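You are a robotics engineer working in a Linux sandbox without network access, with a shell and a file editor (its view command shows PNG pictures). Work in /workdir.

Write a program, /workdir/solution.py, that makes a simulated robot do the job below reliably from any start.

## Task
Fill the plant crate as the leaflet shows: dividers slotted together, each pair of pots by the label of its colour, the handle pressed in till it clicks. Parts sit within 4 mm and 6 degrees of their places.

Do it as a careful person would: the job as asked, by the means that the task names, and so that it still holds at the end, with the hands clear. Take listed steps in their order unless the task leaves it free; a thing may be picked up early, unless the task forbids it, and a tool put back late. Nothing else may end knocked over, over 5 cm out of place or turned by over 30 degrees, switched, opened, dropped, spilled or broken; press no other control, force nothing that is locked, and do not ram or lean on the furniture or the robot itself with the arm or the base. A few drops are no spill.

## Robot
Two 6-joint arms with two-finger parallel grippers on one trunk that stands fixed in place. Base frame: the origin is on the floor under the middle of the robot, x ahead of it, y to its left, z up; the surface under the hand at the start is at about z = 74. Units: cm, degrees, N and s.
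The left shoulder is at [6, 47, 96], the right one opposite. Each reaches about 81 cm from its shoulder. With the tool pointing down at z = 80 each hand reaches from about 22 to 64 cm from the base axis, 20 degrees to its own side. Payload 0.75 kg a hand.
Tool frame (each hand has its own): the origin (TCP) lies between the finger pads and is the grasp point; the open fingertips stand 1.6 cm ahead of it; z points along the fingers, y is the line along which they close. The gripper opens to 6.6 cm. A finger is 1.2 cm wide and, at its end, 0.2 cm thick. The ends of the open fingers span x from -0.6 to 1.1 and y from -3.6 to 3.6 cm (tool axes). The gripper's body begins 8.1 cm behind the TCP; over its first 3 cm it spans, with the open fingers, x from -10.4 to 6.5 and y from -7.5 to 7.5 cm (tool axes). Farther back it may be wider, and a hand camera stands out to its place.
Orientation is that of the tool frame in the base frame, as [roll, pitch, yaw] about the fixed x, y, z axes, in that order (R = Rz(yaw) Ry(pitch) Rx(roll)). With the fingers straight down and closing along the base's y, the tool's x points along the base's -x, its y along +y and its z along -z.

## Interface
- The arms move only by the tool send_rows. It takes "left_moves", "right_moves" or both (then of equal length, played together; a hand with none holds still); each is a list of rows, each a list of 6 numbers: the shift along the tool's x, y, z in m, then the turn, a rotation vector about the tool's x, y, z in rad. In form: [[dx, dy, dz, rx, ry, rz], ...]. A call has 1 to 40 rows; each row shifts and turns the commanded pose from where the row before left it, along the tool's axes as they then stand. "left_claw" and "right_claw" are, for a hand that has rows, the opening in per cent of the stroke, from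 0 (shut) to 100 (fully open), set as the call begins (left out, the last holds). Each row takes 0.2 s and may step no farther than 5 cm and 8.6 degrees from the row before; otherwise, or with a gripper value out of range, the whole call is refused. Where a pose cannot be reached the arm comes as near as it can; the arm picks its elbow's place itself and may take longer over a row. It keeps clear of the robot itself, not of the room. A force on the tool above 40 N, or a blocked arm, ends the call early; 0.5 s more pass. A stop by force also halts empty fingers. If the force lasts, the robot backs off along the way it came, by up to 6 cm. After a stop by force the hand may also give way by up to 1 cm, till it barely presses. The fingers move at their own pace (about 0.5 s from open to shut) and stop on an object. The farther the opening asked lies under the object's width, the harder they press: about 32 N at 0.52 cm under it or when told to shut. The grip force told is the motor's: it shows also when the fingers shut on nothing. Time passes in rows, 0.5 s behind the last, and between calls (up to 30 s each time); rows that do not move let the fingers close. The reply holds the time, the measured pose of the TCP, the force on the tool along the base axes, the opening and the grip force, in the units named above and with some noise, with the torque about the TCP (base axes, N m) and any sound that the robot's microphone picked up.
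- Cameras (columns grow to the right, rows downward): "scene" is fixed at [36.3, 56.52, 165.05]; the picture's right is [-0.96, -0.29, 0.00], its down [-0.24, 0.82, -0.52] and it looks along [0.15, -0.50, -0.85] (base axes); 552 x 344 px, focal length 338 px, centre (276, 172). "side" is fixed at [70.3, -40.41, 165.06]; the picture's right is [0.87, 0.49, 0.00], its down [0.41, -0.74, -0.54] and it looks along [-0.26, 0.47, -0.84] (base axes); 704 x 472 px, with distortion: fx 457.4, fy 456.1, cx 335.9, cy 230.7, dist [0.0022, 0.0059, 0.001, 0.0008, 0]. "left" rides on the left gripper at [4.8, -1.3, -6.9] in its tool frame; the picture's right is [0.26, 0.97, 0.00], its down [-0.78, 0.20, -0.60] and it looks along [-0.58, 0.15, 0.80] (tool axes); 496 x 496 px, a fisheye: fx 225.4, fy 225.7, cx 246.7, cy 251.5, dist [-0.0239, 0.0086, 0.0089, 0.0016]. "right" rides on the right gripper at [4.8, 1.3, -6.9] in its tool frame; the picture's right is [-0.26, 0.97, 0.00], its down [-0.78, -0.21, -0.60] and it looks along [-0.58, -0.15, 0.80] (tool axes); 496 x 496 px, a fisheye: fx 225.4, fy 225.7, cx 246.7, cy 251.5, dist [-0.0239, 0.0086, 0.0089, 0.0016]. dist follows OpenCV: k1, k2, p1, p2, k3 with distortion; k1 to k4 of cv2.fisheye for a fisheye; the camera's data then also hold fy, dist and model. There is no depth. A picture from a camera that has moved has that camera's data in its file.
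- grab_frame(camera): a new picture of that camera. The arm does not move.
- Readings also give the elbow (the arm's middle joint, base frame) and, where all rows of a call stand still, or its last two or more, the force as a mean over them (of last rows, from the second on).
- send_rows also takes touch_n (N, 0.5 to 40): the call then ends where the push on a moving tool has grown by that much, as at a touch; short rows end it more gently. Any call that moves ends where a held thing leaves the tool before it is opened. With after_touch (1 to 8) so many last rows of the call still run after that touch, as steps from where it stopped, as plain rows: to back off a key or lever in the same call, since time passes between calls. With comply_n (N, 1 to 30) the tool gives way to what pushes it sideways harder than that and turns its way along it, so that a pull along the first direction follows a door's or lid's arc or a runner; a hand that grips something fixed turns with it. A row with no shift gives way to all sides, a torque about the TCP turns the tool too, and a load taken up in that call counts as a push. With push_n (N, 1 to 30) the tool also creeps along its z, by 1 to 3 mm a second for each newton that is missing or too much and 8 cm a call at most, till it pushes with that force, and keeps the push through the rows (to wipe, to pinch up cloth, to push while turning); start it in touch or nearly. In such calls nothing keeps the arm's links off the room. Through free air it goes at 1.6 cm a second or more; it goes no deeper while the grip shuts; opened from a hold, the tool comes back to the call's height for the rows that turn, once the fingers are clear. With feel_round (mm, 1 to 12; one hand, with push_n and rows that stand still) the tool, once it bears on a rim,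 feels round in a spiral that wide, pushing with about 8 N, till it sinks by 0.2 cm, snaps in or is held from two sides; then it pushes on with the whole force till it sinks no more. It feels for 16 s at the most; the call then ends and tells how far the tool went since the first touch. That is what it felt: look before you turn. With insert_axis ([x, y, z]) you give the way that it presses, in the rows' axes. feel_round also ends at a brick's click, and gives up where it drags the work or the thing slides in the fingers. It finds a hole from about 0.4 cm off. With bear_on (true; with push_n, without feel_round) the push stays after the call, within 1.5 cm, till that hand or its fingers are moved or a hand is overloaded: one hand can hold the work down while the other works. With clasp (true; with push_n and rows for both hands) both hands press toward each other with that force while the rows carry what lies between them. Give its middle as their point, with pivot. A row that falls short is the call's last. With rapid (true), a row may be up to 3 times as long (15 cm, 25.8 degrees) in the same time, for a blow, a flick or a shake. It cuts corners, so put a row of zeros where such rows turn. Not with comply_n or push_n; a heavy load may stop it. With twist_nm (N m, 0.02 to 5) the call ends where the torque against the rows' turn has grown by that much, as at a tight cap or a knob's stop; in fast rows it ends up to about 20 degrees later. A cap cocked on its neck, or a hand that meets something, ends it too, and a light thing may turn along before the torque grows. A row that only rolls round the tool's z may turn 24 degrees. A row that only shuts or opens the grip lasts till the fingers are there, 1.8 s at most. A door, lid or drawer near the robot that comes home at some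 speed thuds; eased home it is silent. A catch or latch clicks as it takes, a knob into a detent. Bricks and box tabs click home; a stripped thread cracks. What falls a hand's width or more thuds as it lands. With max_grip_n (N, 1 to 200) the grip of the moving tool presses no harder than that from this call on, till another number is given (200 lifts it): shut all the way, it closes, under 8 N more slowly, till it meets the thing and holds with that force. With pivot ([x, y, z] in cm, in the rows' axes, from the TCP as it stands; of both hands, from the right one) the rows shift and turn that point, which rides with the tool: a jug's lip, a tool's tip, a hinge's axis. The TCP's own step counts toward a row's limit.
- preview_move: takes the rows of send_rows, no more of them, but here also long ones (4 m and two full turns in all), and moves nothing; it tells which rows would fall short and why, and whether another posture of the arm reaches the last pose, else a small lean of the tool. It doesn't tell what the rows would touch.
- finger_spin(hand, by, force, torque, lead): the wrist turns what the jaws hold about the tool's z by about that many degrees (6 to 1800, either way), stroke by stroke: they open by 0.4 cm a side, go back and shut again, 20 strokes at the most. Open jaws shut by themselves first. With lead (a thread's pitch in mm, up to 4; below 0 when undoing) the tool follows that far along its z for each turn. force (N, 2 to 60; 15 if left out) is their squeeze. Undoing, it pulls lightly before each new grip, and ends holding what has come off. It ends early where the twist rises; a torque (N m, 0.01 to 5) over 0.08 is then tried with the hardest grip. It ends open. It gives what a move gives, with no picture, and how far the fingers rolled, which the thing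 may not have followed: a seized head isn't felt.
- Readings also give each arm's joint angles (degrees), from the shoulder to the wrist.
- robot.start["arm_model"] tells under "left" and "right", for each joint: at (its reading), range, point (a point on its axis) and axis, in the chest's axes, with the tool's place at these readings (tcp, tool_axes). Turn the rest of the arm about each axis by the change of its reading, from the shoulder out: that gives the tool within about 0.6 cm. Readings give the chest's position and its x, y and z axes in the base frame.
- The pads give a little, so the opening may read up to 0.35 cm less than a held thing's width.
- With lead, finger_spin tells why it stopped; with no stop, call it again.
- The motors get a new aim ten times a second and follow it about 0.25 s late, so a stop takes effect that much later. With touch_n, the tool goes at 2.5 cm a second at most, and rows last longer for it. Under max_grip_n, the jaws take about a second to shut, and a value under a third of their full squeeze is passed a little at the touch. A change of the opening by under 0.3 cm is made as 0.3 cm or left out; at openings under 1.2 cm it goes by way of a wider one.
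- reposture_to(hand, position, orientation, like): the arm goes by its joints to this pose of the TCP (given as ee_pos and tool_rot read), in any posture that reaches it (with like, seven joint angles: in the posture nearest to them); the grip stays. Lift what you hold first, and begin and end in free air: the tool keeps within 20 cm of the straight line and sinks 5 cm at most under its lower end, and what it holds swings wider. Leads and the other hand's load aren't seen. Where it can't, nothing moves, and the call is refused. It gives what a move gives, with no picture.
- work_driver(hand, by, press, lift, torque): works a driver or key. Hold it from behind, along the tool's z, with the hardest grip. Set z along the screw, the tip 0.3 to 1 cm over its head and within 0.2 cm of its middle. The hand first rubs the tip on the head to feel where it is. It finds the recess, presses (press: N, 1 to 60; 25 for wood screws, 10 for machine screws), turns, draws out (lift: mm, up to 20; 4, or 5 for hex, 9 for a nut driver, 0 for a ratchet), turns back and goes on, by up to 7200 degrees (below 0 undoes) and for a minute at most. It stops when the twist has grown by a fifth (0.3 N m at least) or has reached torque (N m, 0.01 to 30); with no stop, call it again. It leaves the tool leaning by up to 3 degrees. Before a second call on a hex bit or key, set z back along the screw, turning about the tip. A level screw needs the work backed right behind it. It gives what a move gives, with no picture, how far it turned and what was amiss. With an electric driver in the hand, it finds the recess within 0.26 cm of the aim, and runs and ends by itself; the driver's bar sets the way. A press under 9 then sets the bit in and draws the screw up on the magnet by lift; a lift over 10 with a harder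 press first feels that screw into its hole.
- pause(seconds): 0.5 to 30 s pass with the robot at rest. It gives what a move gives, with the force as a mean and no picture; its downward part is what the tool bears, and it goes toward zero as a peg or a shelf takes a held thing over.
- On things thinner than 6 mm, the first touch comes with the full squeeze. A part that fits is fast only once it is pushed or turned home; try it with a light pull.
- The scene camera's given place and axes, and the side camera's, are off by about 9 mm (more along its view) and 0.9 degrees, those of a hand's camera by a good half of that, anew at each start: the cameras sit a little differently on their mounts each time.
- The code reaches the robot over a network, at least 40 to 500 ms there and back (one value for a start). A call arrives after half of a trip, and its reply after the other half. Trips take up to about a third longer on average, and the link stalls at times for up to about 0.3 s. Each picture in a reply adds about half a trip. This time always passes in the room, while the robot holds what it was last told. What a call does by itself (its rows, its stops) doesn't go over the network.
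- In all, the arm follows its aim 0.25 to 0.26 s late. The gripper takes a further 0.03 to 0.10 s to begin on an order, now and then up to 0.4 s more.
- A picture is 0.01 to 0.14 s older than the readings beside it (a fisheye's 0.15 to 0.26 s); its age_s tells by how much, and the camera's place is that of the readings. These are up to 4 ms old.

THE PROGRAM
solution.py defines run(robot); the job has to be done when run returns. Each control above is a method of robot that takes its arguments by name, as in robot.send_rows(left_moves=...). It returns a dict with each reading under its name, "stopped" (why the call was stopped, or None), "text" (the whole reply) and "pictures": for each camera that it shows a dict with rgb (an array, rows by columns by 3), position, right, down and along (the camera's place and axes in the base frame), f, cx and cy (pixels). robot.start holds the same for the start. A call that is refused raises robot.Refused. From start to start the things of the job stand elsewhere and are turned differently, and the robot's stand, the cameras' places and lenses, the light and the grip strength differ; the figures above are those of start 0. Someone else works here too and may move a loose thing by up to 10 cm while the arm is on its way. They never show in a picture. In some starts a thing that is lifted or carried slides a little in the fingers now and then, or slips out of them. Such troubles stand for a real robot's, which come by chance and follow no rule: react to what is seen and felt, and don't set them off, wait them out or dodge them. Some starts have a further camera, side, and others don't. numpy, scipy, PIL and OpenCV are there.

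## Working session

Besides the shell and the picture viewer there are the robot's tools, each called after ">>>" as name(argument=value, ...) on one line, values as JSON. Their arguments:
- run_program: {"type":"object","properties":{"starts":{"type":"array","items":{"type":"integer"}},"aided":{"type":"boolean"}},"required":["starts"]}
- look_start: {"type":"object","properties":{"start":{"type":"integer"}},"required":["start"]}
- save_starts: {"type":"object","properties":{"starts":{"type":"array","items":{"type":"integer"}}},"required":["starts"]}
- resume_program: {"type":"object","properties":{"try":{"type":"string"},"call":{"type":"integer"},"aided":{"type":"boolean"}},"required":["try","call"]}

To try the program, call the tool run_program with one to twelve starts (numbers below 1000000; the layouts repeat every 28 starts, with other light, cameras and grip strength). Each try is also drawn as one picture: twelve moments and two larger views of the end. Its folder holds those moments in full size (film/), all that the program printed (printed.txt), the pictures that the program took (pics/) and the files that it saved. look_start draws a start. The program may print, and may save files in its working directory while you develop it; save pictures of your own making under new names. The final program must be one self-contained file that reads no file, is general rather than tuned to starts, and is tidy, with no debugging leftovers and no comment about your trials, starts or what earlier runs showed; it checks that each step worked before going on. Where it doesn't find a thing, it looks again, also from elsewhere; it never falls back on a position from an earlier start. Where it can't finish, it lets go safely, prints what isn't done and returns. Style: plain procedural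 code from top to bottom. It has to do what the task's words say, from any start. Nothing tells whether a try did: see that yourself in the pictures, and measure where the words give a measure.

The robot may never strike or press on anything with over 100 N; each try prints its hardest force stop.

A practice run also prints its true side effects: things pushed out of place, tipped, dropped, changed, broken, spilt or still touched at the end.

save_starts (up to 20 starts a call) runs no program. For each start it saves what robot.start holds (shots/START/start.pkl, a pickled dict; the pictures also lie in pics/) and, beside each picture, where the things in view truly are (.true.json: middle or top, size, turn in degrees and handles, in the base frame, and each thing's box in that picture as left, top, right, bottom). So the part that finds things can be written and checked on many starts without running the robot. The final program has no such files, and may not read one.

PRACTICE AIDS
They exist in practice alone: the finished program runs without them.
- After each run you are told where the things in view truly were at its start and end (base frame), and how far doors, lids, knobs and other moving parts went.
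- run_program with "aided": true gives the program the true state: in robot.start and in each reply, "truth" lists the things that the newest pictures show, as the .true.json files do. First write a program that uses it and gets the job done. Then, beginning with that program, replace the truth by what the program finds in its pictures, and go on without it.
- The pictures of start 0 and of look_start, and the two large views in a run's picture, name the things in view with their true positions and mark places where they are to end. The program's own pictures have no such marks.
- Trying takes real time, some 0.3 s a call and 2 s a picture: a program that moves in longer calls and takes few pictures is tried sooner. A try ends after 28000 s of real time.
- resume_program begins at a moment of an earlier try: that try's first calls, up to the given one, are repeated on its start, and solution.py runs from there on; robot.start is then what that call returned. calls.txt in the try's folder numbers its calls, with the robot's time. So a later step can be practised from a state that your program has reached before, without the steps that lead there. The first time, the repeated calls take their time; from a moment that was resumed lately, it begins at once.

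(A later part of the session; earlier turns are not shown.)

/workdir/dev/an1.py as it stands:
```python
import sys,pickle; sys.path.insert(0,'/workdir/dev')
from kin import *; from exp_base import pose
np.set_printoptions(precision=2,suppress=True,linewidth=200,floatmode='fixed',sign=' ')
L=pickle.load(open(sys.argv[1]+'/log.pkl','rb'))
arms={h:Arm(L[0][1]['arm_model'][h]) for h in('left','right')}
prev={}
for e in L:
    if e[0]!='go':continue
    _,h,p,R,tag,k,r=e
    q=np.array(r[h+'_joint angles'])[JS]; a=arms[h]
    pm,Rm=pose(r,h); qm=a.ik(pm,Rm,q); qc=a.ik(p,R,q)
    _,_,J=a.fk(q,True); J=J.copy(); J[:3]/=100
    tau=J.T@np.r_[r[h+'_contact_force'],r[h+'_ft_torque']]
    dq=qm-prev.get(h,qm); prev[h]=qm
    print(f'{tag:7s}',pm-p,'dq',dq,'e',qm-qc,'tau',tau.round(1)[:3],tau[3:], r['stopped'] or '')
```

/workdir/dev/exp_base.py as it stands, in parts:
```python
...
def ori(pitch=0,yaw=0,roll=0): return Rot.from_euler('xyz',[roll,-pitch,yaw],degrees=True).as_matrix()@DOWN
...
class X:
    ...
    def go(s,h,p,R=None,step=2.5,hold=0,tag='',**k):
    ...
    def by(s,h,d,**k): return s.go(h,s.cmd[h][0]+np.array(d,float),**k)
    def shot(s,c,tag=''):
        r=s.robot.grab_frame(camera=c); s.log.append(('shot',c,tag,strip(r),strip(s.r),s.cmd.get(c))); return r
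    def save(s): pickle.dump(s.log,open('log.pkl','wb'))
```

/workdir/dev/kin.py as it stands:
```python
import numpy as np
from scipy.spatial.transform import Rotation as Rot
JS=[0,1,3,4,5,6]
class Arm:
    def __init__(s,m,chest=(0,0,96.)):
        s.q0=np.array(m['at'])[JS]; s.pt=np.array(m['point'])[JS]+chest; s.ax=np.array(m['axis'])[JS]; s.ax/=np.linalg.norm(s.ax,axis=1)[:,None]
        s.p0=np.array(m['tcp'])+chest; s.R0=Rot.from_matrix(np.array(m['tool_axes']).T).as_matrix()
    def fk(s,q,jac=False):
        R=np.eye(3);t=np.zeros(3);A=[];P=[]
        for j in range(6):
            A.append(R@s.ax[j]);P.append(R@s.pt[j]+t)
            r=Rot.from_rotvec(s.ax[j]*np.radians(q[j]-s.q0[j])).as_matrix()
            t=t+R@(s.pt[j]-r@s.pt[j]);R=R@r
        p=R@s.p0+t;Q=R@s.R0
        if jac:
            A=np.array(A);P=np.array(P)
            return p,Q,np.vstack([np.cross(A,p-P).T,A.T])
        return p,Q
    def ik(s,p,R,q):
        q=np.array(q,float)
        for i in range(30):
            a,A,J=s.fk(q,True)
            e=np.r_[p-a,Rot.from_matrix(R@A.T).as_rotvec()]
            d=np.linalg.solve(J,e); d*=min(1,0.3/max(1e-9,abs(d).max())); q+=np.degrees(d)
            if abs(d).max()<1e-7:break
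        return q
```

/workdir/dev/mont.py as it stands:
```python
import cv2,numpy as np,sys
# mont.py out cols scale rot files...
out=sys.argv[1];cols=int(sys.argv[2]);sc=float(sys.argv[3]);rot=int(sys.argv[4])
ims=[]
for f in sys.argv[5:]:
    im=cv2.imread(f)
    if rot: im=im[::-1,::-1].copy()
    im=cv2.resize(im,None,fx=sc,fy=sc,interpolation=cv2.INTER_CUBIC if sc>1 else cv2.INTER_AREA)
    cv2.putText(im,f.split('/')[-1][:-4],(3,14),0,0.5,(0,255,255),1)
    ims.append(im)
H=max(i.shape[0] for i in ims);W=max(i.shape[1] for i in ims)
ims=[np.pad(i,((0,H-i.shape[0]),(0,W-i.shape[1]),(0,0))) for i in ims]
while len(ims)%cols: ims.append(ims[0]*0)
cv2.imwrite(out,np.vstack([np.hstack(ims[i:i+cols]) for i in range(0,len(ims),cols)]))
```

```bash
cd /workdir; python3 dev/an1.py runs/005_start12 | cut -c1-150 | sed 's/  */ /g; s/0\.00/0/g'
```

```text
 [ 0.20 0.37 -0.41] dq [ 0 0 0 0 0 0] e [ 0.14 1.38 -0.92 0.25 0.36 -0.01] tau [ 0.30 -0.10 -4.60] [ 0.06 -2.87 0.0
 [ 0.15 0.25 -0.16] dq [ 0 0 0 0 0 0] e [-0.21 0.53 -0.69 -0.25 0.65 -0.29] tau [-0.60 3.10 4.40] [-0.26 4.24 -0.0
down [ 0.08 0.21 -1.65] dq [ 0.06 -2.19 26.35 0.07 -22.60 0.12] e [-0.15 2.42 -1.31 -0.18 0.93 -0.15] tau [-0.60 -2.10 -5.80] [-0.30 -4.6
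zero [ 0.08 0.20 -1.69] dq [ 0.03 -0.04 0.16 -0.07 -0.19 0.04] e [-0.12 2.37 -1.15 -0.25 0.75 -0.11] tau [-0.10 -1.60 -5.50] [-0.10 -4.56 -0.0
zero [ 0.07 0.21 -1.68] dq [-0 -0.05 0.07 -0 -0.02 -0] e [-0.12 2.33 -1.08 -0.25 0.73 -0.11] tau [ 0.10 -1.70 -5.20] [-0.05 -4.23 -0.0
zero [ 0.06 0.21 -1.67] dq [ 0.01 -0.03 0.03 0 -0 0.01] e [-0.11 2.30 -1.06 -0.25 0.72 -0.10] tau [-0.10 -1.50 -4.80] [-0.15 -3.92 -0.0
zero10 [ 0.05 0.21 -1.62] dq [-0.02 -0.11 0.11 0.07 -0.07 -0.03] e [-0.13 2.19 -0.95 -0.17 0.66 -0.13] tau [-0.10 -0.70 -4.00] [-0.07 -3.52 -0.0
ax2+1 [-0.01 0.27 -2.05] dq [ 0 0.02 -0.16 -0.02 0.42 -0] e [-0.13 2.35 -0.41 -0.19 0.24 -0.13] tau [ 0.40 3.60 2.50] [ 0.04 0.42 -0.0
ax2+1 [-0.11 0.34 -2.36] dq [-0 -0.06 -0.25 0.05 0.66 -0.02] e [-0.14 2.41 0.08 -0.14 0.05 -0.15] tau [-0.20 3.30 1.70] [-0.15 -0.27 -0.0
ax2+1 [-0.11 0.34 -2.39] dq [-0 -0.16 -0.61 0 0.77 -0] e [-0.14 2.36 0.24 -0.14 -0.06 -0.15] tau [-0.10 3.70 2.30] [-0.05 0.10 -0.0
ax2+1 [-0.05 0.29 -2.29] dq [ 0.02 -0.01 -1.13 -0.07 1.07 0.02] e [-0.12 2.42 -0.07 -0.20 0.12 -0.13] tau [-0.80 3.30 2.00] [-0.38 0.03 -0.0
ax2+1 [-0.09 0.31 -2.40] dq [-0.01 -0.15 -0.47 0.07 0.69 -0.02] e [-0.13 2.33 0.32 -0.14 -0.10 -0.15] tau [-0.20 4.10 2.30] [-0.12 -0.13 -0.0
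ax2+1 [-0.02 0.24 -2.16] dq [ 0.03 -0.07 -1.29 -0.06 1.15 0.03] e [-0.10 2.29 -0.08 -0.19 0.12 -0.12] tau [-0.40 3.50 2.30] [-0.17 0.23 -0.0
ax2+1 [-0.05 0.23 -2.28] dq [ 0 -0.02 -0.69 0.07 0.78 -0] e [-0.10 2.27 0.18 -0.13 -0.05 -0.12] tau [-0.10 3.40 2.10] [-0.10 0.05 0.0
ax2+1 [ 0.06 0.16 -1.95] dq [-0 -0.05 -1.50 -0.05 1.19 0] e [-0.10 2.19 -0.32 -0.18 0.17 -0.12] tau [-1.00 4.60 3.50] [-0.34 0.95 0.0
ax2-1 [ 0.18 0.05 -1.40] dq [-0.01 0.05 -0.20 0.02 -0.28 0] e [-0.11 2.27 -1.52 -0.16 0.87 -0.12] tau [-0.20 -2.20 -5.40] [-0.10 -4.42 -0.0
ax2-1 [ 0.12 0.11 -1.52] dq [-0 -0.08 1.34 -0.01 -1.12 -0] e [-0.11 2.18 -1.12 -0.16 0.70 -0.12] tau [-0.20 -2.30 -5.60] [-0.13 -4.56 -0.0
ax2-1 [ 0.11 0.09 -1.51] dq [ 0.02 -0.08 1.09 0.01 -1.15 0.02] e [-0.09 2.07 -0.94 -0.16 0.48 -0.10] tau [-0.10 -2.10 -5.50] [-0.06 -4.46 0.0
ax2-1 [ 0.09 0.07 -1.43] dq [ 0.03 0.07 0.68 0 -0.74 0.03] e [-0.06 2.08 -1.11 -0.16 0.65 -0.06] tau [ 0.80 -2.30 -5.40] [ 0.26 -4.25 -0.0
ax2-1 [ 0.09 0.12 -1.40] dq [-0.04 -0.01 0.91 -0 -0.90 -0.04] e [-0.10 2.00 -1.02 -0.16 0.63 -0.10] tau [-0.20 -2.30 -5.60] [-0.12 -4.33 0.0
ax2-1 [ 0.04 0.15 -1.42] dq [ 0.01 0.11 0.79 -0.01 -0.76 0.01] e [-0.08 2.01 -0.99 -0.16 0.74 -0.08] tau [ 0.10 -2.10 -5.60] [ 0.03 -4.45 -0.0
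ax2-1 [ 0.07 0.11 -1.26] dq [ 0 -0.05 0.74 0.01 -0.97 0.01] e [-0.08 1.84 -0.99 -0.15 0.63 -0.08] tau [ 0.30 -1.90 -5.10] [ 0.01 -4.01 -0.0
ax2-1 [ 0.07 0.14 -1.06] dq [-0.02 -0.11 0.78 0 -0.81 -0.12] e [-0.10 1.59 -0.91 -0.15 0.66 -0.20] tau [ 0.30 -1.90 -4.40] [ 0.09 -3.25 0.0
ax2-1 [ 0.09 0.07 -0.88] dq [ 0.06 0.07 0.48 -0.06 -0.76 0.07] e [-0.04 1.50 -1.10 -0.20 0.72 -0.13] tau [-0.10 -2.80 -4.80] [-0.07 -3.14 0.0
ax2-1 [ 0.07 0.10 -0.80] dq [-0.04 -0.01 0.82 0.07 -0.88 -0.04] e [-0.08 1.32 -0.91 -0.13 0.64 -0.17] tau [ 0.30 -2.40 -4.60] [ 0.03 -3.11 -0.0
ax2-1 [ 0.16 0.06 -0.46] dq [-0.01 -0.02 0.35 -0.05 -0.68 -0] e [-0.09 1.10 -1.16 -0.18 0.76 -0.17] tau [ 0 -2.20 -3.70] [-0.04 -2.35 -0.0
ax2-1 [ 0.15 0.07 -0.36] dq [-0 -0.01 0.78 0.01 -0.92 -0] e [-0.10 0.88 -0.94 -0.17 0.62 -0.17] tau [ 0 -3.00 -4.20] [-0.02 -2.38 -0.0
ax2+1 [ 0.10 0.09 -0.93] dq [-0 0.10 -0.05 0.06 0.17 -0.01] e [-0.10 1.19 -0.42 -0.11 0.01 -0.18] tau [ 0.20 0.10 -1.80] [ 0.02 -2.02 -0.0
ax2+1 [-0.06 0.22 -1.26] dq [ 0.02 -0.10 -0.14 -0.03 0.80 0.12] e [-0.08 1.29 0.04 -0.14 0.01 -0.06] tau [ 0.30 2.90 3.50] [ 0.05 1.76 -0.0
ax2+1 [-0.10 0.27 -1.54] dq [-0.01 0.01 -0.43 -0.02 0.71 -0.01] e [-0.08 1.47 0.24 -0.16 -0.09 -0.07] tau [ 0.30 3.60 3.70] [ 0.11 1.58 0.0
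ax2+1 [-0.16 0.32 -1.80] dq [-0.02 -0.11 -0.26 0.06 0.58 -0.03] e [-0.10 1.53 0.65 -0.10 -0.34 -0.10] tau [-0.40 3.60 3.20] [-0.20 1.04 -0.0
ax0+1 [-0.18 0.25 -1.48] dq [-0.01 0.07 -0.75 -0.06 0.47 -0.01] e [-0.01 1.27 0.50 -0.16 -0.15 -0] tau [ 0.10 3.00 3.60] [ 0.08 1.79 0.0
ax0+1 [-0.20 0.15 -1.06] dq [-0.02 -0.11 -0.62 0.02 0.30 -0.02] e [ 0.07 0.83 0.50 -0.14 -0.13 0.08] tau [-0.20 3.00 4.00] [-0.07 2.20 0.0
ax0+1 [-0.11 0.11 -0.61] dq [-0.14 0.03 -0.92 0.02 0.47 -0.14] e [ 0.03 0.52 0.20 -0.11 0.05 0.04] tau [-0 2.90 4.80] [-0.05 3.16 0.0
ax0+1 [-0.03 0.10 -0.19] dq [-0.16 -0.03 -0.76 0.02 0.36 -0.16] e [-0.02 0.15 0.08 -0.09 0.11 -0.02] tau [ 1.00 3.40 5.90] [ 0.33 4.00 -0.0
ax0+1 [-0.03 0.01 0.11] dq [-0.02 0.07 -0.71 -0.05 0.28 -0.01] e [ 0.06 -0.13 0.03 -0.14 0.09 0.07] tau [ 0.40 2.50 5.70] [ 0.16 4.41 0.0
ax0+1 [-0.08 0.04 0.12] dq [-0.09 0.17 -0.34 0 0.17 0.01] e [ 0.07 -0.31 0.35 -0.14 -0.05 0.18] tau [ 0.10 3.10 6.40] [ 0.03 4.83 0.0
ax0+1 [-0.05 0.02 0.11] dq [-0.13 0.56 -1.02 0.07 0.54 -0.14] e [ 0.05 -0.11 0 -0.07 0.18 0.15] tau [ 0.40 3.10 6.30] [ 0.11 4.78 0.0
ax0+1 [-0.04 -0.01 0.05] dq [-0.09 0.47 -0.76 -0 0.29 -0.09] e [ 0.06 -0.01 -0.07 -0.08 0.15 0.17] tau [ 0.10 2.80 6.00] [ 0.04 4.66 0.0
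ax0-1 [ 0.12 -0.01 0.06] dq [ 0.02 -0.06 0.10 -0.07 -0.11 0.02] e [-0.02 0.29 -0.66 -0.14 0.36 0.09] tau [ 0.20 -1.30 0.10] [ 0.05 0.85 0.0
ax0-1 [ 0.19 0.08 -0.12] dq [-0.01 -0.03 0.40 -0.02 -0.09 -0.01] e [-0.13 0.62 -0.93 -0.16 0.58 -0.02] tau [-0.30 -2.70 -3.30] [-0.12 -1.78 -0.0
ax0-1 [ 0.19 0.14 -0.50] dq [ 0.07 0.07 0.59 -0.03 -0.24 -0.03] e [-0.17 1.05 -1.00 -0.19 0.65 -0.16] tau [-0.20 -2.30 -3.70] [-0.11 -2.43 -0.0
ax0-1 [ 0.22 0.12 -0.84] dq [ 0.08 0.09 0.49 0.06 -0.36 0.07] e [-0.20 1.48 -1.16 -0.13 0.59 -0.19] tau [-0.10 -2.10 -4.30] [-0.08 -3.14 -0.0
ax0-1 [ 0.16 0.15 -1.16] dq [ 0.13 0 0.61 -0.02 -0.19 0.13] e [-0.17 1.83 -1.18 -0.15 0.69 -0.17] tau [-0.90 -2.60 -5.10] [-0.33 -3.69 -0.0
ax0-1 [ 0.11 0.24 -1.64] dq [ 0.05 0.05 0.84 0.04 -0.39 0.04] e [-0.22 2.22 -0.97 -0.11 0.59 -0.23] tau [-0.30 -2.00 -5.50] [-0.15 -4.39 -0.0
ax0-1 [ 0.15 0.16 -1.65] dq [ 0.14 -0.08 0.18 0 -0.09 0.14] e [-0.19 2.46 -1.41 -0.10 0.78 -0.19] tau [-0.50 -1.70 -5.50] [-0.24 -4.56 -0.0
ax0-1 [ 0.05 0.24 -1.95] dq [ 0.12 -0.16 0.89 -0.02 -0.31 0.11] e [-0.18 2.63 -1.12 -0.12 0.75 -0.18] tau [-0.10 -2.00 -6.40] [-0.06 -5.22 -0.0
ax0-1 [ 0.05 0.24 -1.93] dq [ 0.13 -0.41 0.74 -0.06 -0.40 0.14] e [-0.15 2.54 -0.98 -0.19 0.63 -0.15] tau [-0.30 -1.80 -6.20] [-0.13 -5.07 -0.0
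ax0-1 [ 0.07 0.34 -1.99] dq [-0.01 -0.52 1.08 0.07 -0.63 -0.02] e [-0.27 2.34 -0.49 -0.11 0.27 -0.28] tau [-0.40 -1.50 -4.90] [-0.18 -3.92 -0.0
ax0-1 [ 0.06 0.29 -1.95] dq [ 0.15 -0.26 0.41 0.01 -0.15 0.15] e [-0.23 2.39 -0.66 -0.11 0.38 -0.23] tau [ 0.10 -1.90 -6.30] [ 0.01 -5.04 -0.0
ax0-1 [ 0.08 0.25 -1.92] dq [ 0.12 -0.21 0.33 0 -0.12 0.12] e [-0.21 2.49 -0.89 -0.10 0.52 -0.22] tau [-0.30 -2.10 -6.40] [-0.15 -5.06 -0.0
ax0+1 [-0.08 0.25 -1.90] dq [ 0.01 -0.03 0.02 0 0.01 0.01] e [-0.10 2.15 -0.31 -0.10 0.27 -0.11] tau [-0.20 -0.80 -4.70] [-0.10 -4.06 -0.0
ax0+1 [-0.23 0.25 -1.88] dq [-0 -0.01 -0.02 0 0.03 -0] e [ 0.01 1.83 0.25 -0.10 0.04 -0] tau [ 0.10 2.70 1.20] [-0.01 -0.29 0.0
ax0+1 [-0.22 0.20 -1.61] dq [-0.05 -0.03 -0.47 -0.06 0.14 -0.04] e [ 0.06 1.48 0.37 -0.16 -0.08 0.06] tau [ 0 3.50 3.50] [-0.01 1.38 -0.0
ax0+1 [-0.16 0.06 -1.13] dq [-0.05 -0.03 -0.87 0.03 0.34 -0.05] e [ 0.11 1.13 0.09 -0.13 -0.02 0.12] tau [ 0 3.40 4.30] [ 0.01 2.34 -0.0
ax1+1 [-0.06 0 -1.10] dq [-0.14 0.03 -0.11 -0 0.08 -0.14] e [ 0.09 1.45 -0.56 -0.13 0.31 0.10] tau [ 0.30 -0.40 -2.10] [ 0.06 -1.96 -0.0
ax1+1 [-0.12 -0.02 -1.29] dq [-0.05 -0.03 0.42 -0.02 -0.11 -0.05] e [ 0.15 1.71 -0.67 -0.15 0.44 0.16] tau [ 0.60 -2.10 -5.20] [ 0.20 -3.89 0.0
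ax1+1 [-0.06 -0.03 -1.36] dq [-0.17 -0.04 0.21 0.06 -0.10 -0.18] e [ 0.10 1.95 -0.99 -0.09 0.59 0.10] tau [ 0.60 -2.10 -5.40] [ 0.21 -4.12 -0.0
ax1+1 [-0.10 -0.05 -1.55] dq [-0.04 -0.05 0.46 -0.08 -0.21 0.06] e [ 0.17 2.18 -1.04 -0.17 0.62 0.28] tau [ 0.30 -1.80 -5.60] [ 0.11 -4.37 0.0
ax1+1 [-0.06 0.02 -1.75] dq [-0.22 -0.03 0.45 0.05 -0.20 -0.23] e [ 0.07 2.42 -1.09 -0.12 0.64 0.17] tau [ 0.10 -1.10 -5.50] [-0.02 -4.67 -0.0
ax1+1 [-0.17 -0.02 -1.91] dq [-0.01 -0.23 0.73 -0.01 -0.37 -0.01] e [ 0.18 2.47 -0.85 -0.13 0.50 0.28] tau [ 0.10 -1.80 -6.00] [ 0.02 -4.77 0.0
ax1+1 [-0.12 0.05 -1.90] dq [-0.23 -0.23 0.41 0.06 -0.11 -0.24] e [ 0.07 2.51 -0.94 -0.07 0.62 0.16] tau [ 0.10 -1.70 -6.20] [-0.01 -4.91 -0.0
ax1+1 [-0.09 0.07 -1.82] dq [-0.13 -0.35 0.50 -0.07 -0.22 -0.12] e [ 0.06 2.42 -0.93 -0.14 0.62 0.16] tau [-0.10 -1.60 -6.00] [-0.08 -4.82 0.0
ax1-1 [-0.12 0.25 -1.83] dq [-0 -0.11 0.22 -0 -0.11 -0] e [-0.06 2.05 -0.22 -0.14 0.29 0.04] tau [ 0.20 -0.60 -4.40] [ 0.08 -3.82 -0.0
ax1-1 [-0.12 0.40 -1.80] dq [-0 -0.01 -0.03 0 0.05 -0] e [-0.18 1.76 0.24 -0.14 0.11 -0.08] tau [-0.30 2.30 1.10] [-0.09 -0.25 0.0
ax1-1 [-0.09 0.40 -1.66] dq [ 0.09 -0 -0.28 0.02 -0.01 -0.01] e [-0.21 1.49 0.47 -0.12 -0.12 -0.21] tau [-0.30 3.40 3.20] [-0.15 1.09 -0.0
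ax1-1 [-0.04 0.33 -1.25] dq [ 0.13 -0.08 -0.66 0.03 0.31 0.13] e [-0.20 1.14 0.32 -0.09 -0.04 -0.20] tau [-0.30 3.80 4.20] [-0.12 1.90 -0.0
ax1-1 [ 0.07 0.35 -1.01] dq [ 0.04 0.03 -0.52 -0.05 0.13 0.05] e [-0.27 0.89 0.31 -0.14 -0.14 -0.26] tau [-0.40 3.30 4.40] [-0.16 2.33 0.0
ax1-1 [-0.05 0.31 -0.91] dq [ 0.23 -0.07 -0.06 0.01 -0.01 0.23] e [-0.16 0.53 0.78 -0.13 -0.39 -0.15] tau [-0.10 3.00 4.60] [-0.06 2.72 -0.0
ax1-1 [ 0.10 0.31 -0.44] dq [ 0 0.01 -0.93 0.02 0.49 0] e [-0.27 0.25 0.38 -0.10 -0.14 -0.26] tau [ 0.30 3.50 5.70] [ 0.10 3.63 -0.0
ax1-1 [ 0.07 0.16 -0.11] dq [ 0.24 -0.02 -0.59 0.03 0.19 0.24] e [-0.15 -0.06 0.32 -0.07 -0.19 -0.14] tau [-0.40 3.00 6.10] [-0.15 4.25 -0.0
ax1-1 [ 0.15 0.22 0.02] dq [ 0.04 0.23 -0.68 -0.07 0.37 0.04] e [-0.22 -0.12 0.18 -0.14 -0.07 -0.21] tau [-0.30 2.90 6.20] [-0.13 4.49 -0.0
ax1-1 [ 0.11 0.22 0.01] dq [ 0.12 0.29 -0.51 0.07 0.30 0.11] e [-0.22 -0.13 0.22 -0.07 -0.03 -0.21] tau [-0.10 2.90 6.00] [-0.06 4.33 -0.0
ax1-1 [ 0.09 0.23 -0.01] dq [ 0.12 0.24 -0.41 0 0.17 0.12] e [-0.21 -0.19 0.38 -0.07 -0.12 -0.20] tau [-0.30 2.90 6.30] [-0.14 4.60 -0.0
ax1-1 [ 0.14 0.23 0] dq [ 0.08 0.41 -0.79 0 0.37 0.08] e [-0.25 -0.09 0.16 -0.07 -0.01 -0.24] tau [-0.40 3.10 6.30] [-0.17 4.59 -0.0
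ax1+1 [ 0.14 0.05 0] dq [ 0.02 0.06 -0.11 0 0.05 0.02] e [-0.11 0.28 -0.53 -0.07 0.31 -0.10] tau [ 0.10 -0.40 0.20] [ 0.05 0.44 -0.0
ax1+1 [ 0.07 -0.02 -0.15] dq [ 0.02 -0.06 0.40 -0.08 -0.13 0.02] e [ 0.02 0.53 -0.69 -0.16 0.44 0.04] tau [ 0.30 -2.30 -3.10] [ 0.11 -1.74 -0.0
ax1+1 [ 0.01 -0.08 -0.36] dq [-0.05 -0.03 0.46 0.06 -0.21 -0.05] e [ 0.09 0.80 -0.79 -0.09 0.48 0.10] tau [-0 -1.90 -3.40] [ 0.01 -2.19 0.0
ax1+1 [ 0.01 0.01 -0.74] dq [-0.18 0.08 0.59 -0.02 -0.24 -0.18] e [ 0.03 1.17 -0.75 -0.12 0.49 0.04] tau [-0.10 -0.80 -2.00] [-0.06 -1.47 0.0
up6 [ 0.03 0.02 -0.84] dq [ -0.02 -0.25 -10.83 -0 11.07 -0.04] e [ 0.01 0.99 -0.22 -0.12 0.14 -0.01] tau [-0.20 3.60 4.90] [-0.04 3.2
zero [ 0.03 0.03 -0.73] dq [-0.01 0.01 -0.23 -0 0.22 -0.01] e [-0 1.00 -0.45 -0.12 0.36 -0.02] tau [ 0.30 3.00 4.40] [ 0.11 3.13 0.0
zero [ 0.04 0.02 -0.71] dq [-0 -0.13 0.21 0.01 -0.21 0] e [-0 0.87 -0.24 -0.11 0.15 -0.02] tau [ 0.30 3.10 4.10] [ 0.08 2.75 0.0
zero [ 0.05 0.02 -0.68] dq [-0.01 0.04 -0.13 -0 0.09 -0.01] e [-0.01 0.91 -0.38 -0.11 0.24 -0.02] tau [-0.20 2.30 3.60] [-0.05 2.60 0.0
zero10 [ 0.06 0.02 -0.63] dq [ 0.02 -0.06 0.01 -0.07 -0.03 0.01] e [ 0.01 0.85 -0.37 -0.18 0.22 -0.01] tau [ 0.20 2.00 2.80] [ 0.09 1.93 0.0
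y-10 [-0.01 7.33 -0.33] dq [ 2.02 11.02 -21.73 0.10 10.50 1.92] e [-4.77 -1.37 0.38 -0.08 1.48 -4.89] tau [ 0.20 0.90 2.00] [ 0.13 2.6
zero [ 0.08 7.26 -0.08] dq [ 0.01 0.22 -0.94 -0.06 0.22 -0.01] e [-4.76 -1.44 0.04 -0.15 1.40 -4.90] tau [-0.30 0.60 1.60] [-0.04 2.26 0.0
y+10 [ 0.01 7.20 -1.59] dq [ -8.06 -23.33 46.17 0.06 -20.91 -7.84] e [ -6.03 -11.24 23.13 -0.09 -9.97 -5.94] tau [-0.30 -1.00 -5.30] [-0.1
zero [-0.08 7.27 -1.59] dq [-0 -0.27 0.46 -0 -0.19 -0] e [ -6.03 -11.51 23.59 -0.09 -10.16 -5.94] tau [-0.10 -0.90 -5.20] [-0.10 -3.9
```

```bash
cd /workdir; python3 - <<'E'
import pickle
L=pickle.load(open('runs/005_start12/log.pkl','rb'))
for e in L[-4:-2]:
    print(e[2],{k:v for k,v in e[-1].items() if not k.startswith('right_') and k not in('truth','text','pictures')})
print(L[-4][-1]['text'][:400])
print([ (t['name'],t.keys()) for t in L[-4][-1]['truth']][:2] if isinstance(L[-4][-1]['truth'],list) else L[-4][-1]['truth'].keys())
E
```

```text
[47.  0. 96.] {'stopped': None, 'time': 93.6, 'left_ee_pos': [46.99, 7.33, 95.67], 'left_tool_rot': [179.6, -0.3, 179.9], 'left_contact_force': [-10.9, 10.0, -2.0], 'left_ft_torque': [-0.28, -0.2, 0.01], 'left_finger_gap': 6.59, 'left_gripper_force': 0.1, 'left_joint angles': [44.1, 56.9, 0.0, 17.2, -0.1, 106.4, 43.9], 'left_elbow': [26.37, 27.31, 107.38], 'left hand out of reach, approached as far as the arm can': 'row 2 (row 2: the arm is stretched; short by 2.3 cm and 0.0 degrees)', "left joints allow a turn about the tool's z of": [220.0, -130.0], 'chest position': [-0.0, 0.0, 96.02], 'chest axes': [[1.0, 0.0, 0.0], [0.0, 1.0, 0.0], [0.0, 0.0, 1.0]]}
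[47.  0. 96.] {'stopped': None, 'time': 94.6, 'left_ee_pos': [47.08, 7.26, 95.92], 'left_tool_rot': [179.9, 0.1, 179.9], 'left_contact_force': [-9.1, 9.5, -1.6], 'left_mean force': [-9.98, 10.3, -1.78], 'left_ft_torque': [-0.3, -0.22, 0.0], 'left_finger_gap': 6.59, 'left_gripper_force': 0.0, 'left_joint angles': [44.1, 56.9, 0.0, 16.6, -0.1, 106.5, 43.9], 'left_elbow': [26.41, 27.18, 107.41], "left joints allow a turn about the tool's z of": [220.0, -130.0], 'chest position': [-0.0, 0.0, 96.02], 'chest axes': [[1.0, 0.0, 0.0], [0.0, 1.0, 0.0], [0.0, 0.0, 1.0]]}
time: 93.6
left_ee_pos: [46.99, 7.33, 95.67]
left_tool_rot: [179.6, -0.3, 179.9]
left_contact_force: [-10.9, 10.0, -2.0]
left_ft_torque: [-0.28, -0.2, 0.01]
left_finger_gap: 6.59
left_gripper_force: 0.1
left_joint angles: [44.1, 56.9, 0.0, 17.2, -0.1, 106.4, 43.9]
left_elbow: [26.37, 27.31, 107.38]
left hand out of reach, approached as far as the arm can: row 2 (row 2: the arm is stretched; short 
[('short divider', dict_keys(['name', 'centre', 'size', 'yaw', 'tilt', 'foot_top_z'])), ('short divider', dict_keys(['name', 'centre', 'size', 'yaw', 'tilt', 'foot_top_z']))]
```

```bash
cd /workdir; cat dev/exp_base.py > solution.py; cat >> solution.py <<'E'
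def run(robot):
    x=X(robot); h='left'
    def show(r,tag):
        print(tag,r[h+'_ee_pos'],r[h+'_contact_force'],r['stopped'],[t['centre'] for t in r['truth'] if t['name']=='plant crate'])
    x.go('right',[35,-25,100],ori())
    x.go(h,[45,14,96],ori(),left_claw=0)
    x.go(h,[45,14,86],ori())
    r=x.go(h,[45,14,79.5],ori(),step=1); show(r,'in')
    x.shot('left'); x.shot('scene'); x.shot('side')
    for i in range(12):
        r=x.by(h,[-0.6,0,0],step=0.3); r['truth']=x.shot('left')['truth'] if i%3==2 else r['truth']; show(r,'pull')
        if r['stopped']: break
    x.shot('left')
    x.by(h,[2,0,0]); x.by(h,[0,0,12])
    x.save()
E
```

```text
(no output)
```

>>> run_program(starts=[12], aided=true)

```text
start 12: the program ran to its end; ended at 32 s after 26 calls; force stops 0; side effects: none; picture: runs/006_start12/film.png
truly, at the start (base frame, cm): short divider middle [39.5, 38.3, 76.8], turned -90.0 degrees; short divider middle [43.5, 38.3, 76.8], turned -90.0 degrees; long divider middle [47.5, 38.3, 76.8], turned -90.0 degrees; potted purple pup middle [53.0, -25.5, 78.3], turned -4.0 degrees; potted purple pup middle [28.1, -8.6, 78.3], turned -30.0 degrees; purple label middle [31.5, 30.8, 79.8], turned -90.0 degrees; potted green pup middle [29.1, 19.5, 78.3], turned -25.0 degrees; potted green pup middle [53.0, -16.5, 78.3], turned 113.0 degrees; green label middle [31.5, 45.8, 79.8], turned -90.0 degrees; potted yellow pup middle [44.2, -10.7, 78.3], turned 43.0 degrees; potted yellow pup middle [29.5, -27.5, 78.3], turned -102.0 degrees; yellow label middle [31.5, 38.3, 79.8], turned -90.0 degrees; crate handle middle [55.3, 38.3, 82.4], turned -90.0 degrees; plant crate middle [47.0, 9.8, 77.1], turned -90.0 degrees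; blue potting board middle [42.5, 9.8, 76.1], turned -90.0 degrees; crate leaflet middle [71.9, 20.6, 87.3], turned -87.0 degrees
truly, at the end (base frame, cm): short divider middle [39.5, 38.3, 76.8], turned -90.0 degrees; short divider middle [43.5, 38.3, 76.8], turned -90.0 degrees; long divider middle [47.5, 38.3, 76.8], turned -90.0 degrees; potted purple pup middle [53.0, -25.5, 78.3], turned -4.0 degrees; potted purple pup middle [28.1, -8.6, 78.3], turned -30.0 degrees; purple label middle [31.5, 30.8, 79.8], turned -90.0 degrees; potted green pup middle [29.1, 19.5, 78.3], turned -25.0 degrees; potted green pup middle [53.0, -16.5, 78.3], turned 113.0 degrees; green label middle [31.5, 45.8, 79.8], turned -90.0 degrees; potted yellow pup middle [44.2, -10.7, 78.3], turned 43.0 degrees; potted yellow pup middle [29.5, -27.5, 78.3], turned -102.0 degrees; yellow label middle [31.5, 38.3, 79.8], turned -90.0 degrees; crate handle middle [55.3, 38.3, 82.4], turned -90.0 degrees; plant crate middle [44.1, 10.3, 77.1], turned -81.0 degrees; blue potting board middle [42.5, 9.8, 76.1], turned -90.0 degrees; crate leaflet middle [71.9, 20.6, 87.3], turned -87.0 degrees
in [45.23, 13.89, 79.99] [3.2, -2.6, 4.1] None [[47.0, 9.8, 77.1]]
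pull [44.6, 14.17, 79.16] [7.7, -5.9, 2.2] None [[47.0, 9.8, 77.1]]
pull [43.72, 14.34, 78.43] [12.3, -9.2, -3.2] None [[47.0, 9.8, 77.1]]
pull [43.05, 14.46, 77.95] [14.0, -11.4, -4.6] None [[47.0, 9.8, 77.1]]
pull [42.43, 14.4, 77.99] [13.1, -10.8, -5.2] None [[47.0, 9.8, 77.1]]
pull [41.8, 14.49, 78.03] [13.6, -11.8, -5.0] None [[47.0, 9.8, 77.1]]
pull [41.42, 14.49, 78.16] [14.7, -9.6, -4.5] None [[46.7, 9.8, 77.1]]
pull [40.91, 14.53, 78.26] [13.2, -10.7, -3.9] None [[46.3, 9.9, 77.1]]
pull [40.41, 14.45, 78.32] [13.5, -9.4, -3.8] None [[45.9, 10.0, 77.1]]
pull [39.79, 14.44, 78.37] [13.3, -10.5, -3.3] None [[45.4, 10.0, 77.1]]
pull [39.21, 14.5, 78.43] [12.8, -10.2, -2.6] None [[45.0, 10.2, 77.1]]
pull [38.67, 14.44, 78.46] [11.9, -10.7, -3.8] None [[44.6, 10.2, 77.1]]
pull [38.16, 14.4, 78.5] [12.8, -9.5, -2.7] None [[44.1, 10.3, 77.1]]
```

```bash
cd /workdir; cat > dev/cam.py <<'E'
import numpy as np, cv2, json
from scipy.spatial.transform import Rotation as Rot
def load(f):
    c=json.load(open(f[:-4]+'.json')); c['rgb']=cv2.imread(f)[:,:,::-1].copy(); return c
def pose_of(c):
    T=np.eye(4); T[:3,:3]=Rot.from_matrix(np.array([c['right'],c['down'],c['along']]).T).as_matrix(); T[:3,3]=c['position']; return T
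def proj(c,P):
    P=np.asarray(P,float); fy=c.get('fy',c['f'])
    if c.get('model')=='fisheye':
        r=np.hypot(P[...,0],P[...,1])+1e-9; th=np.arctan2(r,P[...,2]); k=c['dist']; t2=th*th
        s=th*(1+t2*(k[0]+t2*(k[1]+t2*(k[2]+t2*k[3]))))/r
        return np.stack([c['f']*P[...,0]*s+c['cx'],fy*P[...,1]*s+c['cy']],-1)
    x=P[...,0]/P[...,2];y=P[...,1]/P[...,2]
    if 'dist' in c:
        k1,k2,p1,p2,k3=c['dist'];r2=x*x+y*y;s=1+r2*(k1+r2*(k2+r2*k3))
        x,y=x*s+2*p1*x*y+p2*(r2+2*x*x),y*s+p1*(r2+2*y*y)+2*p2*x*y
    return np.stack([c['f']*x+c['cx'],fy*y+c['cy']],-1)
def app(T,P): return np.asarray(P,float)@T[:3,:3].T+T[:3,3]
def rect(c,T,x0,x1,y0,y1,z,s):
    # top view of plane z: up=+x, left=+y ; T: cam->frame
    xs=x1-np.arange(int((x1-x0)*s))/s; ys=y1-np.arange(int((y1-y0)*s))/s
    X,Y=np.meshgrid(xs,ys,indexing='ij'); uv=proj(c,app(np.linalg.inv(T),np.stack([X,Y,X*0+z],-1))).astype(np.float32)
    return cv2.remap(c['rgb'],uv[...,0],uv[...,1],cv2.INTER_CUBIC)[:,:,::-1].copy()
def zoom(c,u0,v0,u1,v1,s,grid=10):
    im=cv2.resize(c['rgb'][v0:v1,u0:u1,::-1],None,fx=s,fy=s,interpolation=cv2.INTER_CUBIC)
    for u in range((u0//grid+1)*grid,u1,grid):
        x=int((u-u0+.5)*s); cv2.line(im,(x,0),(x,6),(0,255,255),1); cv2.putText(im,str(u),(x-10,18),0,.35,(0,255,255),1)
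    for v in range((v0//grid+1)*grid,v1,grid):
        y=int((v-v0+.5)*s); cv2.line(im,(0,y),(6,y),(0,255,255),1); cv2.putText(im,str(v),(8,y+4),0,.35,(0,255,255),1)
    return im
E
cd dev; python3 - <<'E'
from cam import *
c=load('../runs/004_start12/pics/026_left.png')
cv2.imwrite('m1.png',zoom(c,40,30,440,320,4,20))
E
```

```text
(no output)
```

View /workdir/dev/m1.png

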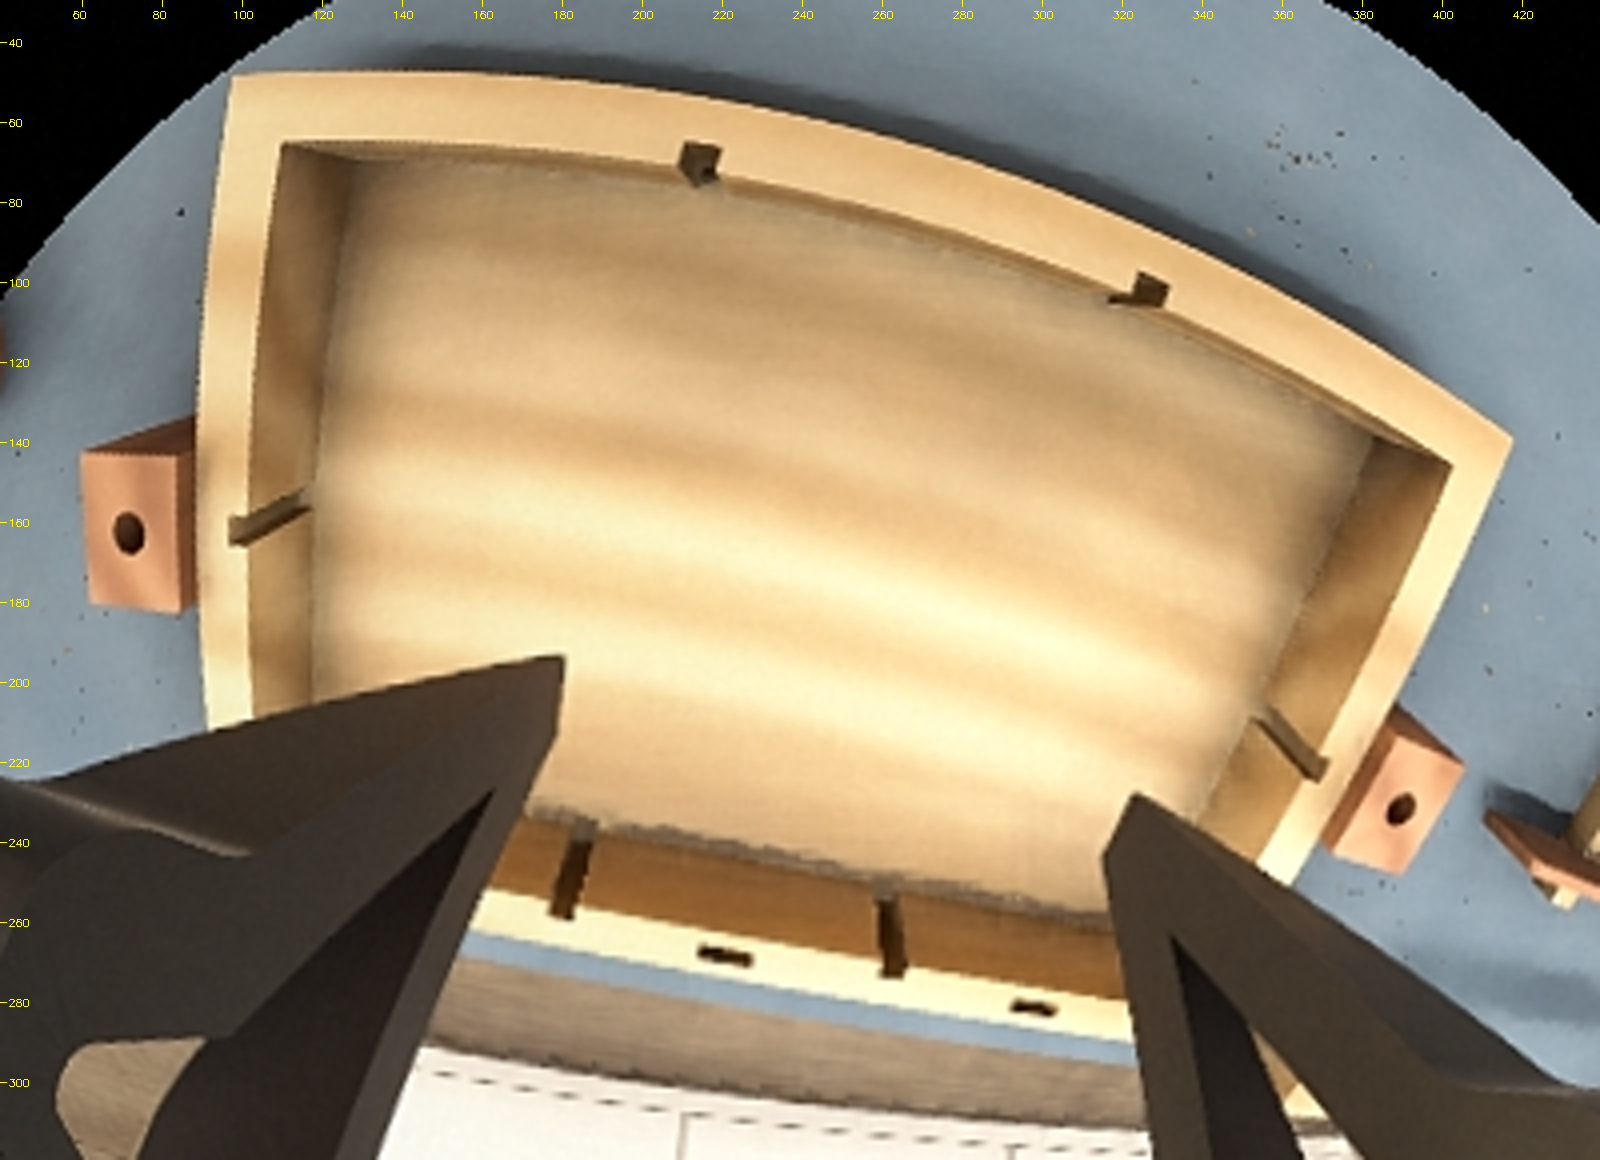

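```bash
cd /workdir; cat dev/exp_base.py > solution.py; cat >> solution.py <<'E'
def run(robot):
    x=X(robot); h='left'
    def v(p,R,tag,**k):
        x.go(h,p,R,hold=2,**k); x.shot(h,tag)
    x.go('right',[35,-25,100],ori())
    # start 12: crate 47,9.8
    x.go(h,[44,14,96],ori())
    v([46,10,86],ori(-12),'crate')
    v([44,13,84],ori(0,30),'crate')
    v([46,12,85],ori(0,90),'crate')
    v([46,9,85],ori(0,-45),'crate')
    v([46,8,85],ori(0,-90),'crate')
    v([46,14,85],ori(0,-90),'crate')
    v([46,14,92],ori(0,-90),'crate')
    v([44,30,92],ori(0,-90),'rack')
    v([42,36,87],ori(0,-90),'rack')
    v([40,42,89],ori(0,-90),'rack')
    v([34,38,90],ori(0,-90),'lab')
    v([42,40,92],ori(0,0),'rack')
    v([43,38,84],ori(0,0),'rack',left_claw=0)
    x.shot('scene'); x.shot('side')
    v([43,38,84],ori(0,0),'rack',left_claw=15)
    v([43,38,84],ori(0,0),'rack',left_claw=40)
    v([43,38,84],ori(0,0),'rack',left_claw=70)
    v([40,38,85],ori(15,0),'rack',left_claw=100)
    x.go(h,[40,38,92],ori())
    v([30,38,89],ori(25,0),'lab')
    v([30,33,89],ori(20,20),'lab')
    v([34,40,91],ori(0,90),'lab')
    v([42,40,92],ori(0,90),'rack')
    v([42,36,86],ori(0,90),'rack')
    x.go(h,[42,36,96],ori(0,90))
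    v([55.3,38,96],ori(0,90),'handle')
    v([55.3,38,96],ori(0,-90),'handle')
    v([50,38,94],ori(10,0),'handle')
    x.go(h,[40,30,96],ori())
    v([29,20,88],ori(10),'pot')
    v([29.1,19.5,85],ori(0),'pot')
    x.go(h,[35,30,96],ori())
    h='right'
    v([30,-12,92],ori(0),'pot')
    v([43,-12,88],ori(0),'pot')
    v([43,-11,85],ori(10,30),'pot')
    v([43,-2,88],ori(20,45),'crate')
    v([43,-20,90],ori(0,0),'pot')
    v([52,-24,86],ori(10,0),'pot')
    x.save()
E
```

```text
(no output)
```

>>> run_program(starts=[12])

```text
start 12: the program ran to its end; ended at 113 s after 74 calls; force stops 0; side effects: none; picture: runs/007_start12/film.png
truly, at the start (base frame, cm): short divider middle [39.5, 38.3, 76.8], turned -90.0 degrees; short divider middle [43.5, 38.3, 76.8], turned -90.0 degrees; long divider middle [47.5, 38.3, 76.8], turned -90.0 degrees; potted purple pup middle [53.0, -25.5, 78.3], turned -4.0 degrees; potted purple pup middle [28.1, -8.6, 78.3], turned -30.0 degrees; purple label middle [31.5, 30.8, 79.8], turned -90.0 degrees; potted green pup middle [29.1, 19.5, 78.3], turned -25.0 degrees; potted green pup middle [53.0, -16.5, 78.3], turned 113.0 degrees; green label middle [31.5, 45.8, 79.8], turned -90.0 degrees; potted yellow pup middle [44.2, -10.7, 78.3], turned 43.0 degrees; potted yellow pup middle [29.5, -27.5, 78.3], turned -102.0 degrees; yellow label middle [31.5, 38.3, 79.8], turned -90.0 degrees; crate handle middle [55.3, 38.3, 82.4], turned -90.0 degrees; plant crate middle [47.0, 9.8, 77.1], turned -90.0 degrees; blue potting board middle [42.5, 9.8, 76.1], turned -90.0 degrees; crate leaflet middle [71.9, 20.6, 87.3], turned -87.0 degrees
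truly, at the end (base frame, cm): short divider middle [39.5, 38.3, 76.8], turned -90.0 degrees; short divider middle [43.5, 38.3, 76.8], turned -90.0 degrees; long divider middle [47.5, 38.3, 76.8], turned -90.0 degrees; potted purple pup middle [53.0, -25.5, 78.3], turned -4.0 degrees; potted purple pup middle [28.1, -8.6, 78.3], turned -30.0 degrees; purple label middle [31.5, 30.8, 79.8], turned -90.0 degrees; potted green pup middle [29.1, 19.5, 78.3], turned -25.0 degrees; potted green pup middle [53.0, -16.5, 78.3], turned 113.0 degrees; green label middle [31.5, 45.8, 79.8], turned -90.0 degrees; potted yellow pup middle [44.2, -10.7, 78.3], turned 43.0 degrees; potted yellow pup middle [29.5, -27.5, 78.3], turned -102.0 degrees; yellow label middle [31.5, 38.3, 79.8], turned -90.0 degrees; crate handle middle [55.3, 38.3, 82.4], turned -90.0 degrees; blue potting board middle [42.5, 9.8, 76.1], turned -90.0 degrees; plant crate middle [47.0, 9.8, 77.1], turned -90.0 degrees; crate leaflet middle [71.9, 20.6, 87.3], turned -87.0 degrees
```

```bash
cd /workdir; P=runs/007_start12/pics; ls $P/*.png | tr '\n' ' ' | sed 's#runs/007_start12/pics/##g'; F=$(ls $P/*_left.png | tail -n +2); python3 dev/mont.py dev/m1.png 6 0.66 1 $(echo $F | cut -d' ' -f1-30) $(ls $P/*_right.png | tail -n +2)
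```

```text
000_left.png 000_right.png 000_scene.png 000_side.png 005_left.png 007_left.png 010_left.png 013_left.png 015_left.png 018_left.png 020_left.png 023_left.png 025_left.png 027_left.png 030_left.png 032_left.png 035_left.png 036_scene.png 037_side.png 039_left.png 041_left.png 044_left.png 046_left.png 050_left.png 052_left.png 055_left.png 057_left.png 059_left.png 063_left.png 066_left.png 068_left.png 072_left.png 075_left.png 079_right.png 081_right.png 084_right.png 086_right.png 089_right.png 091_right.png 
```

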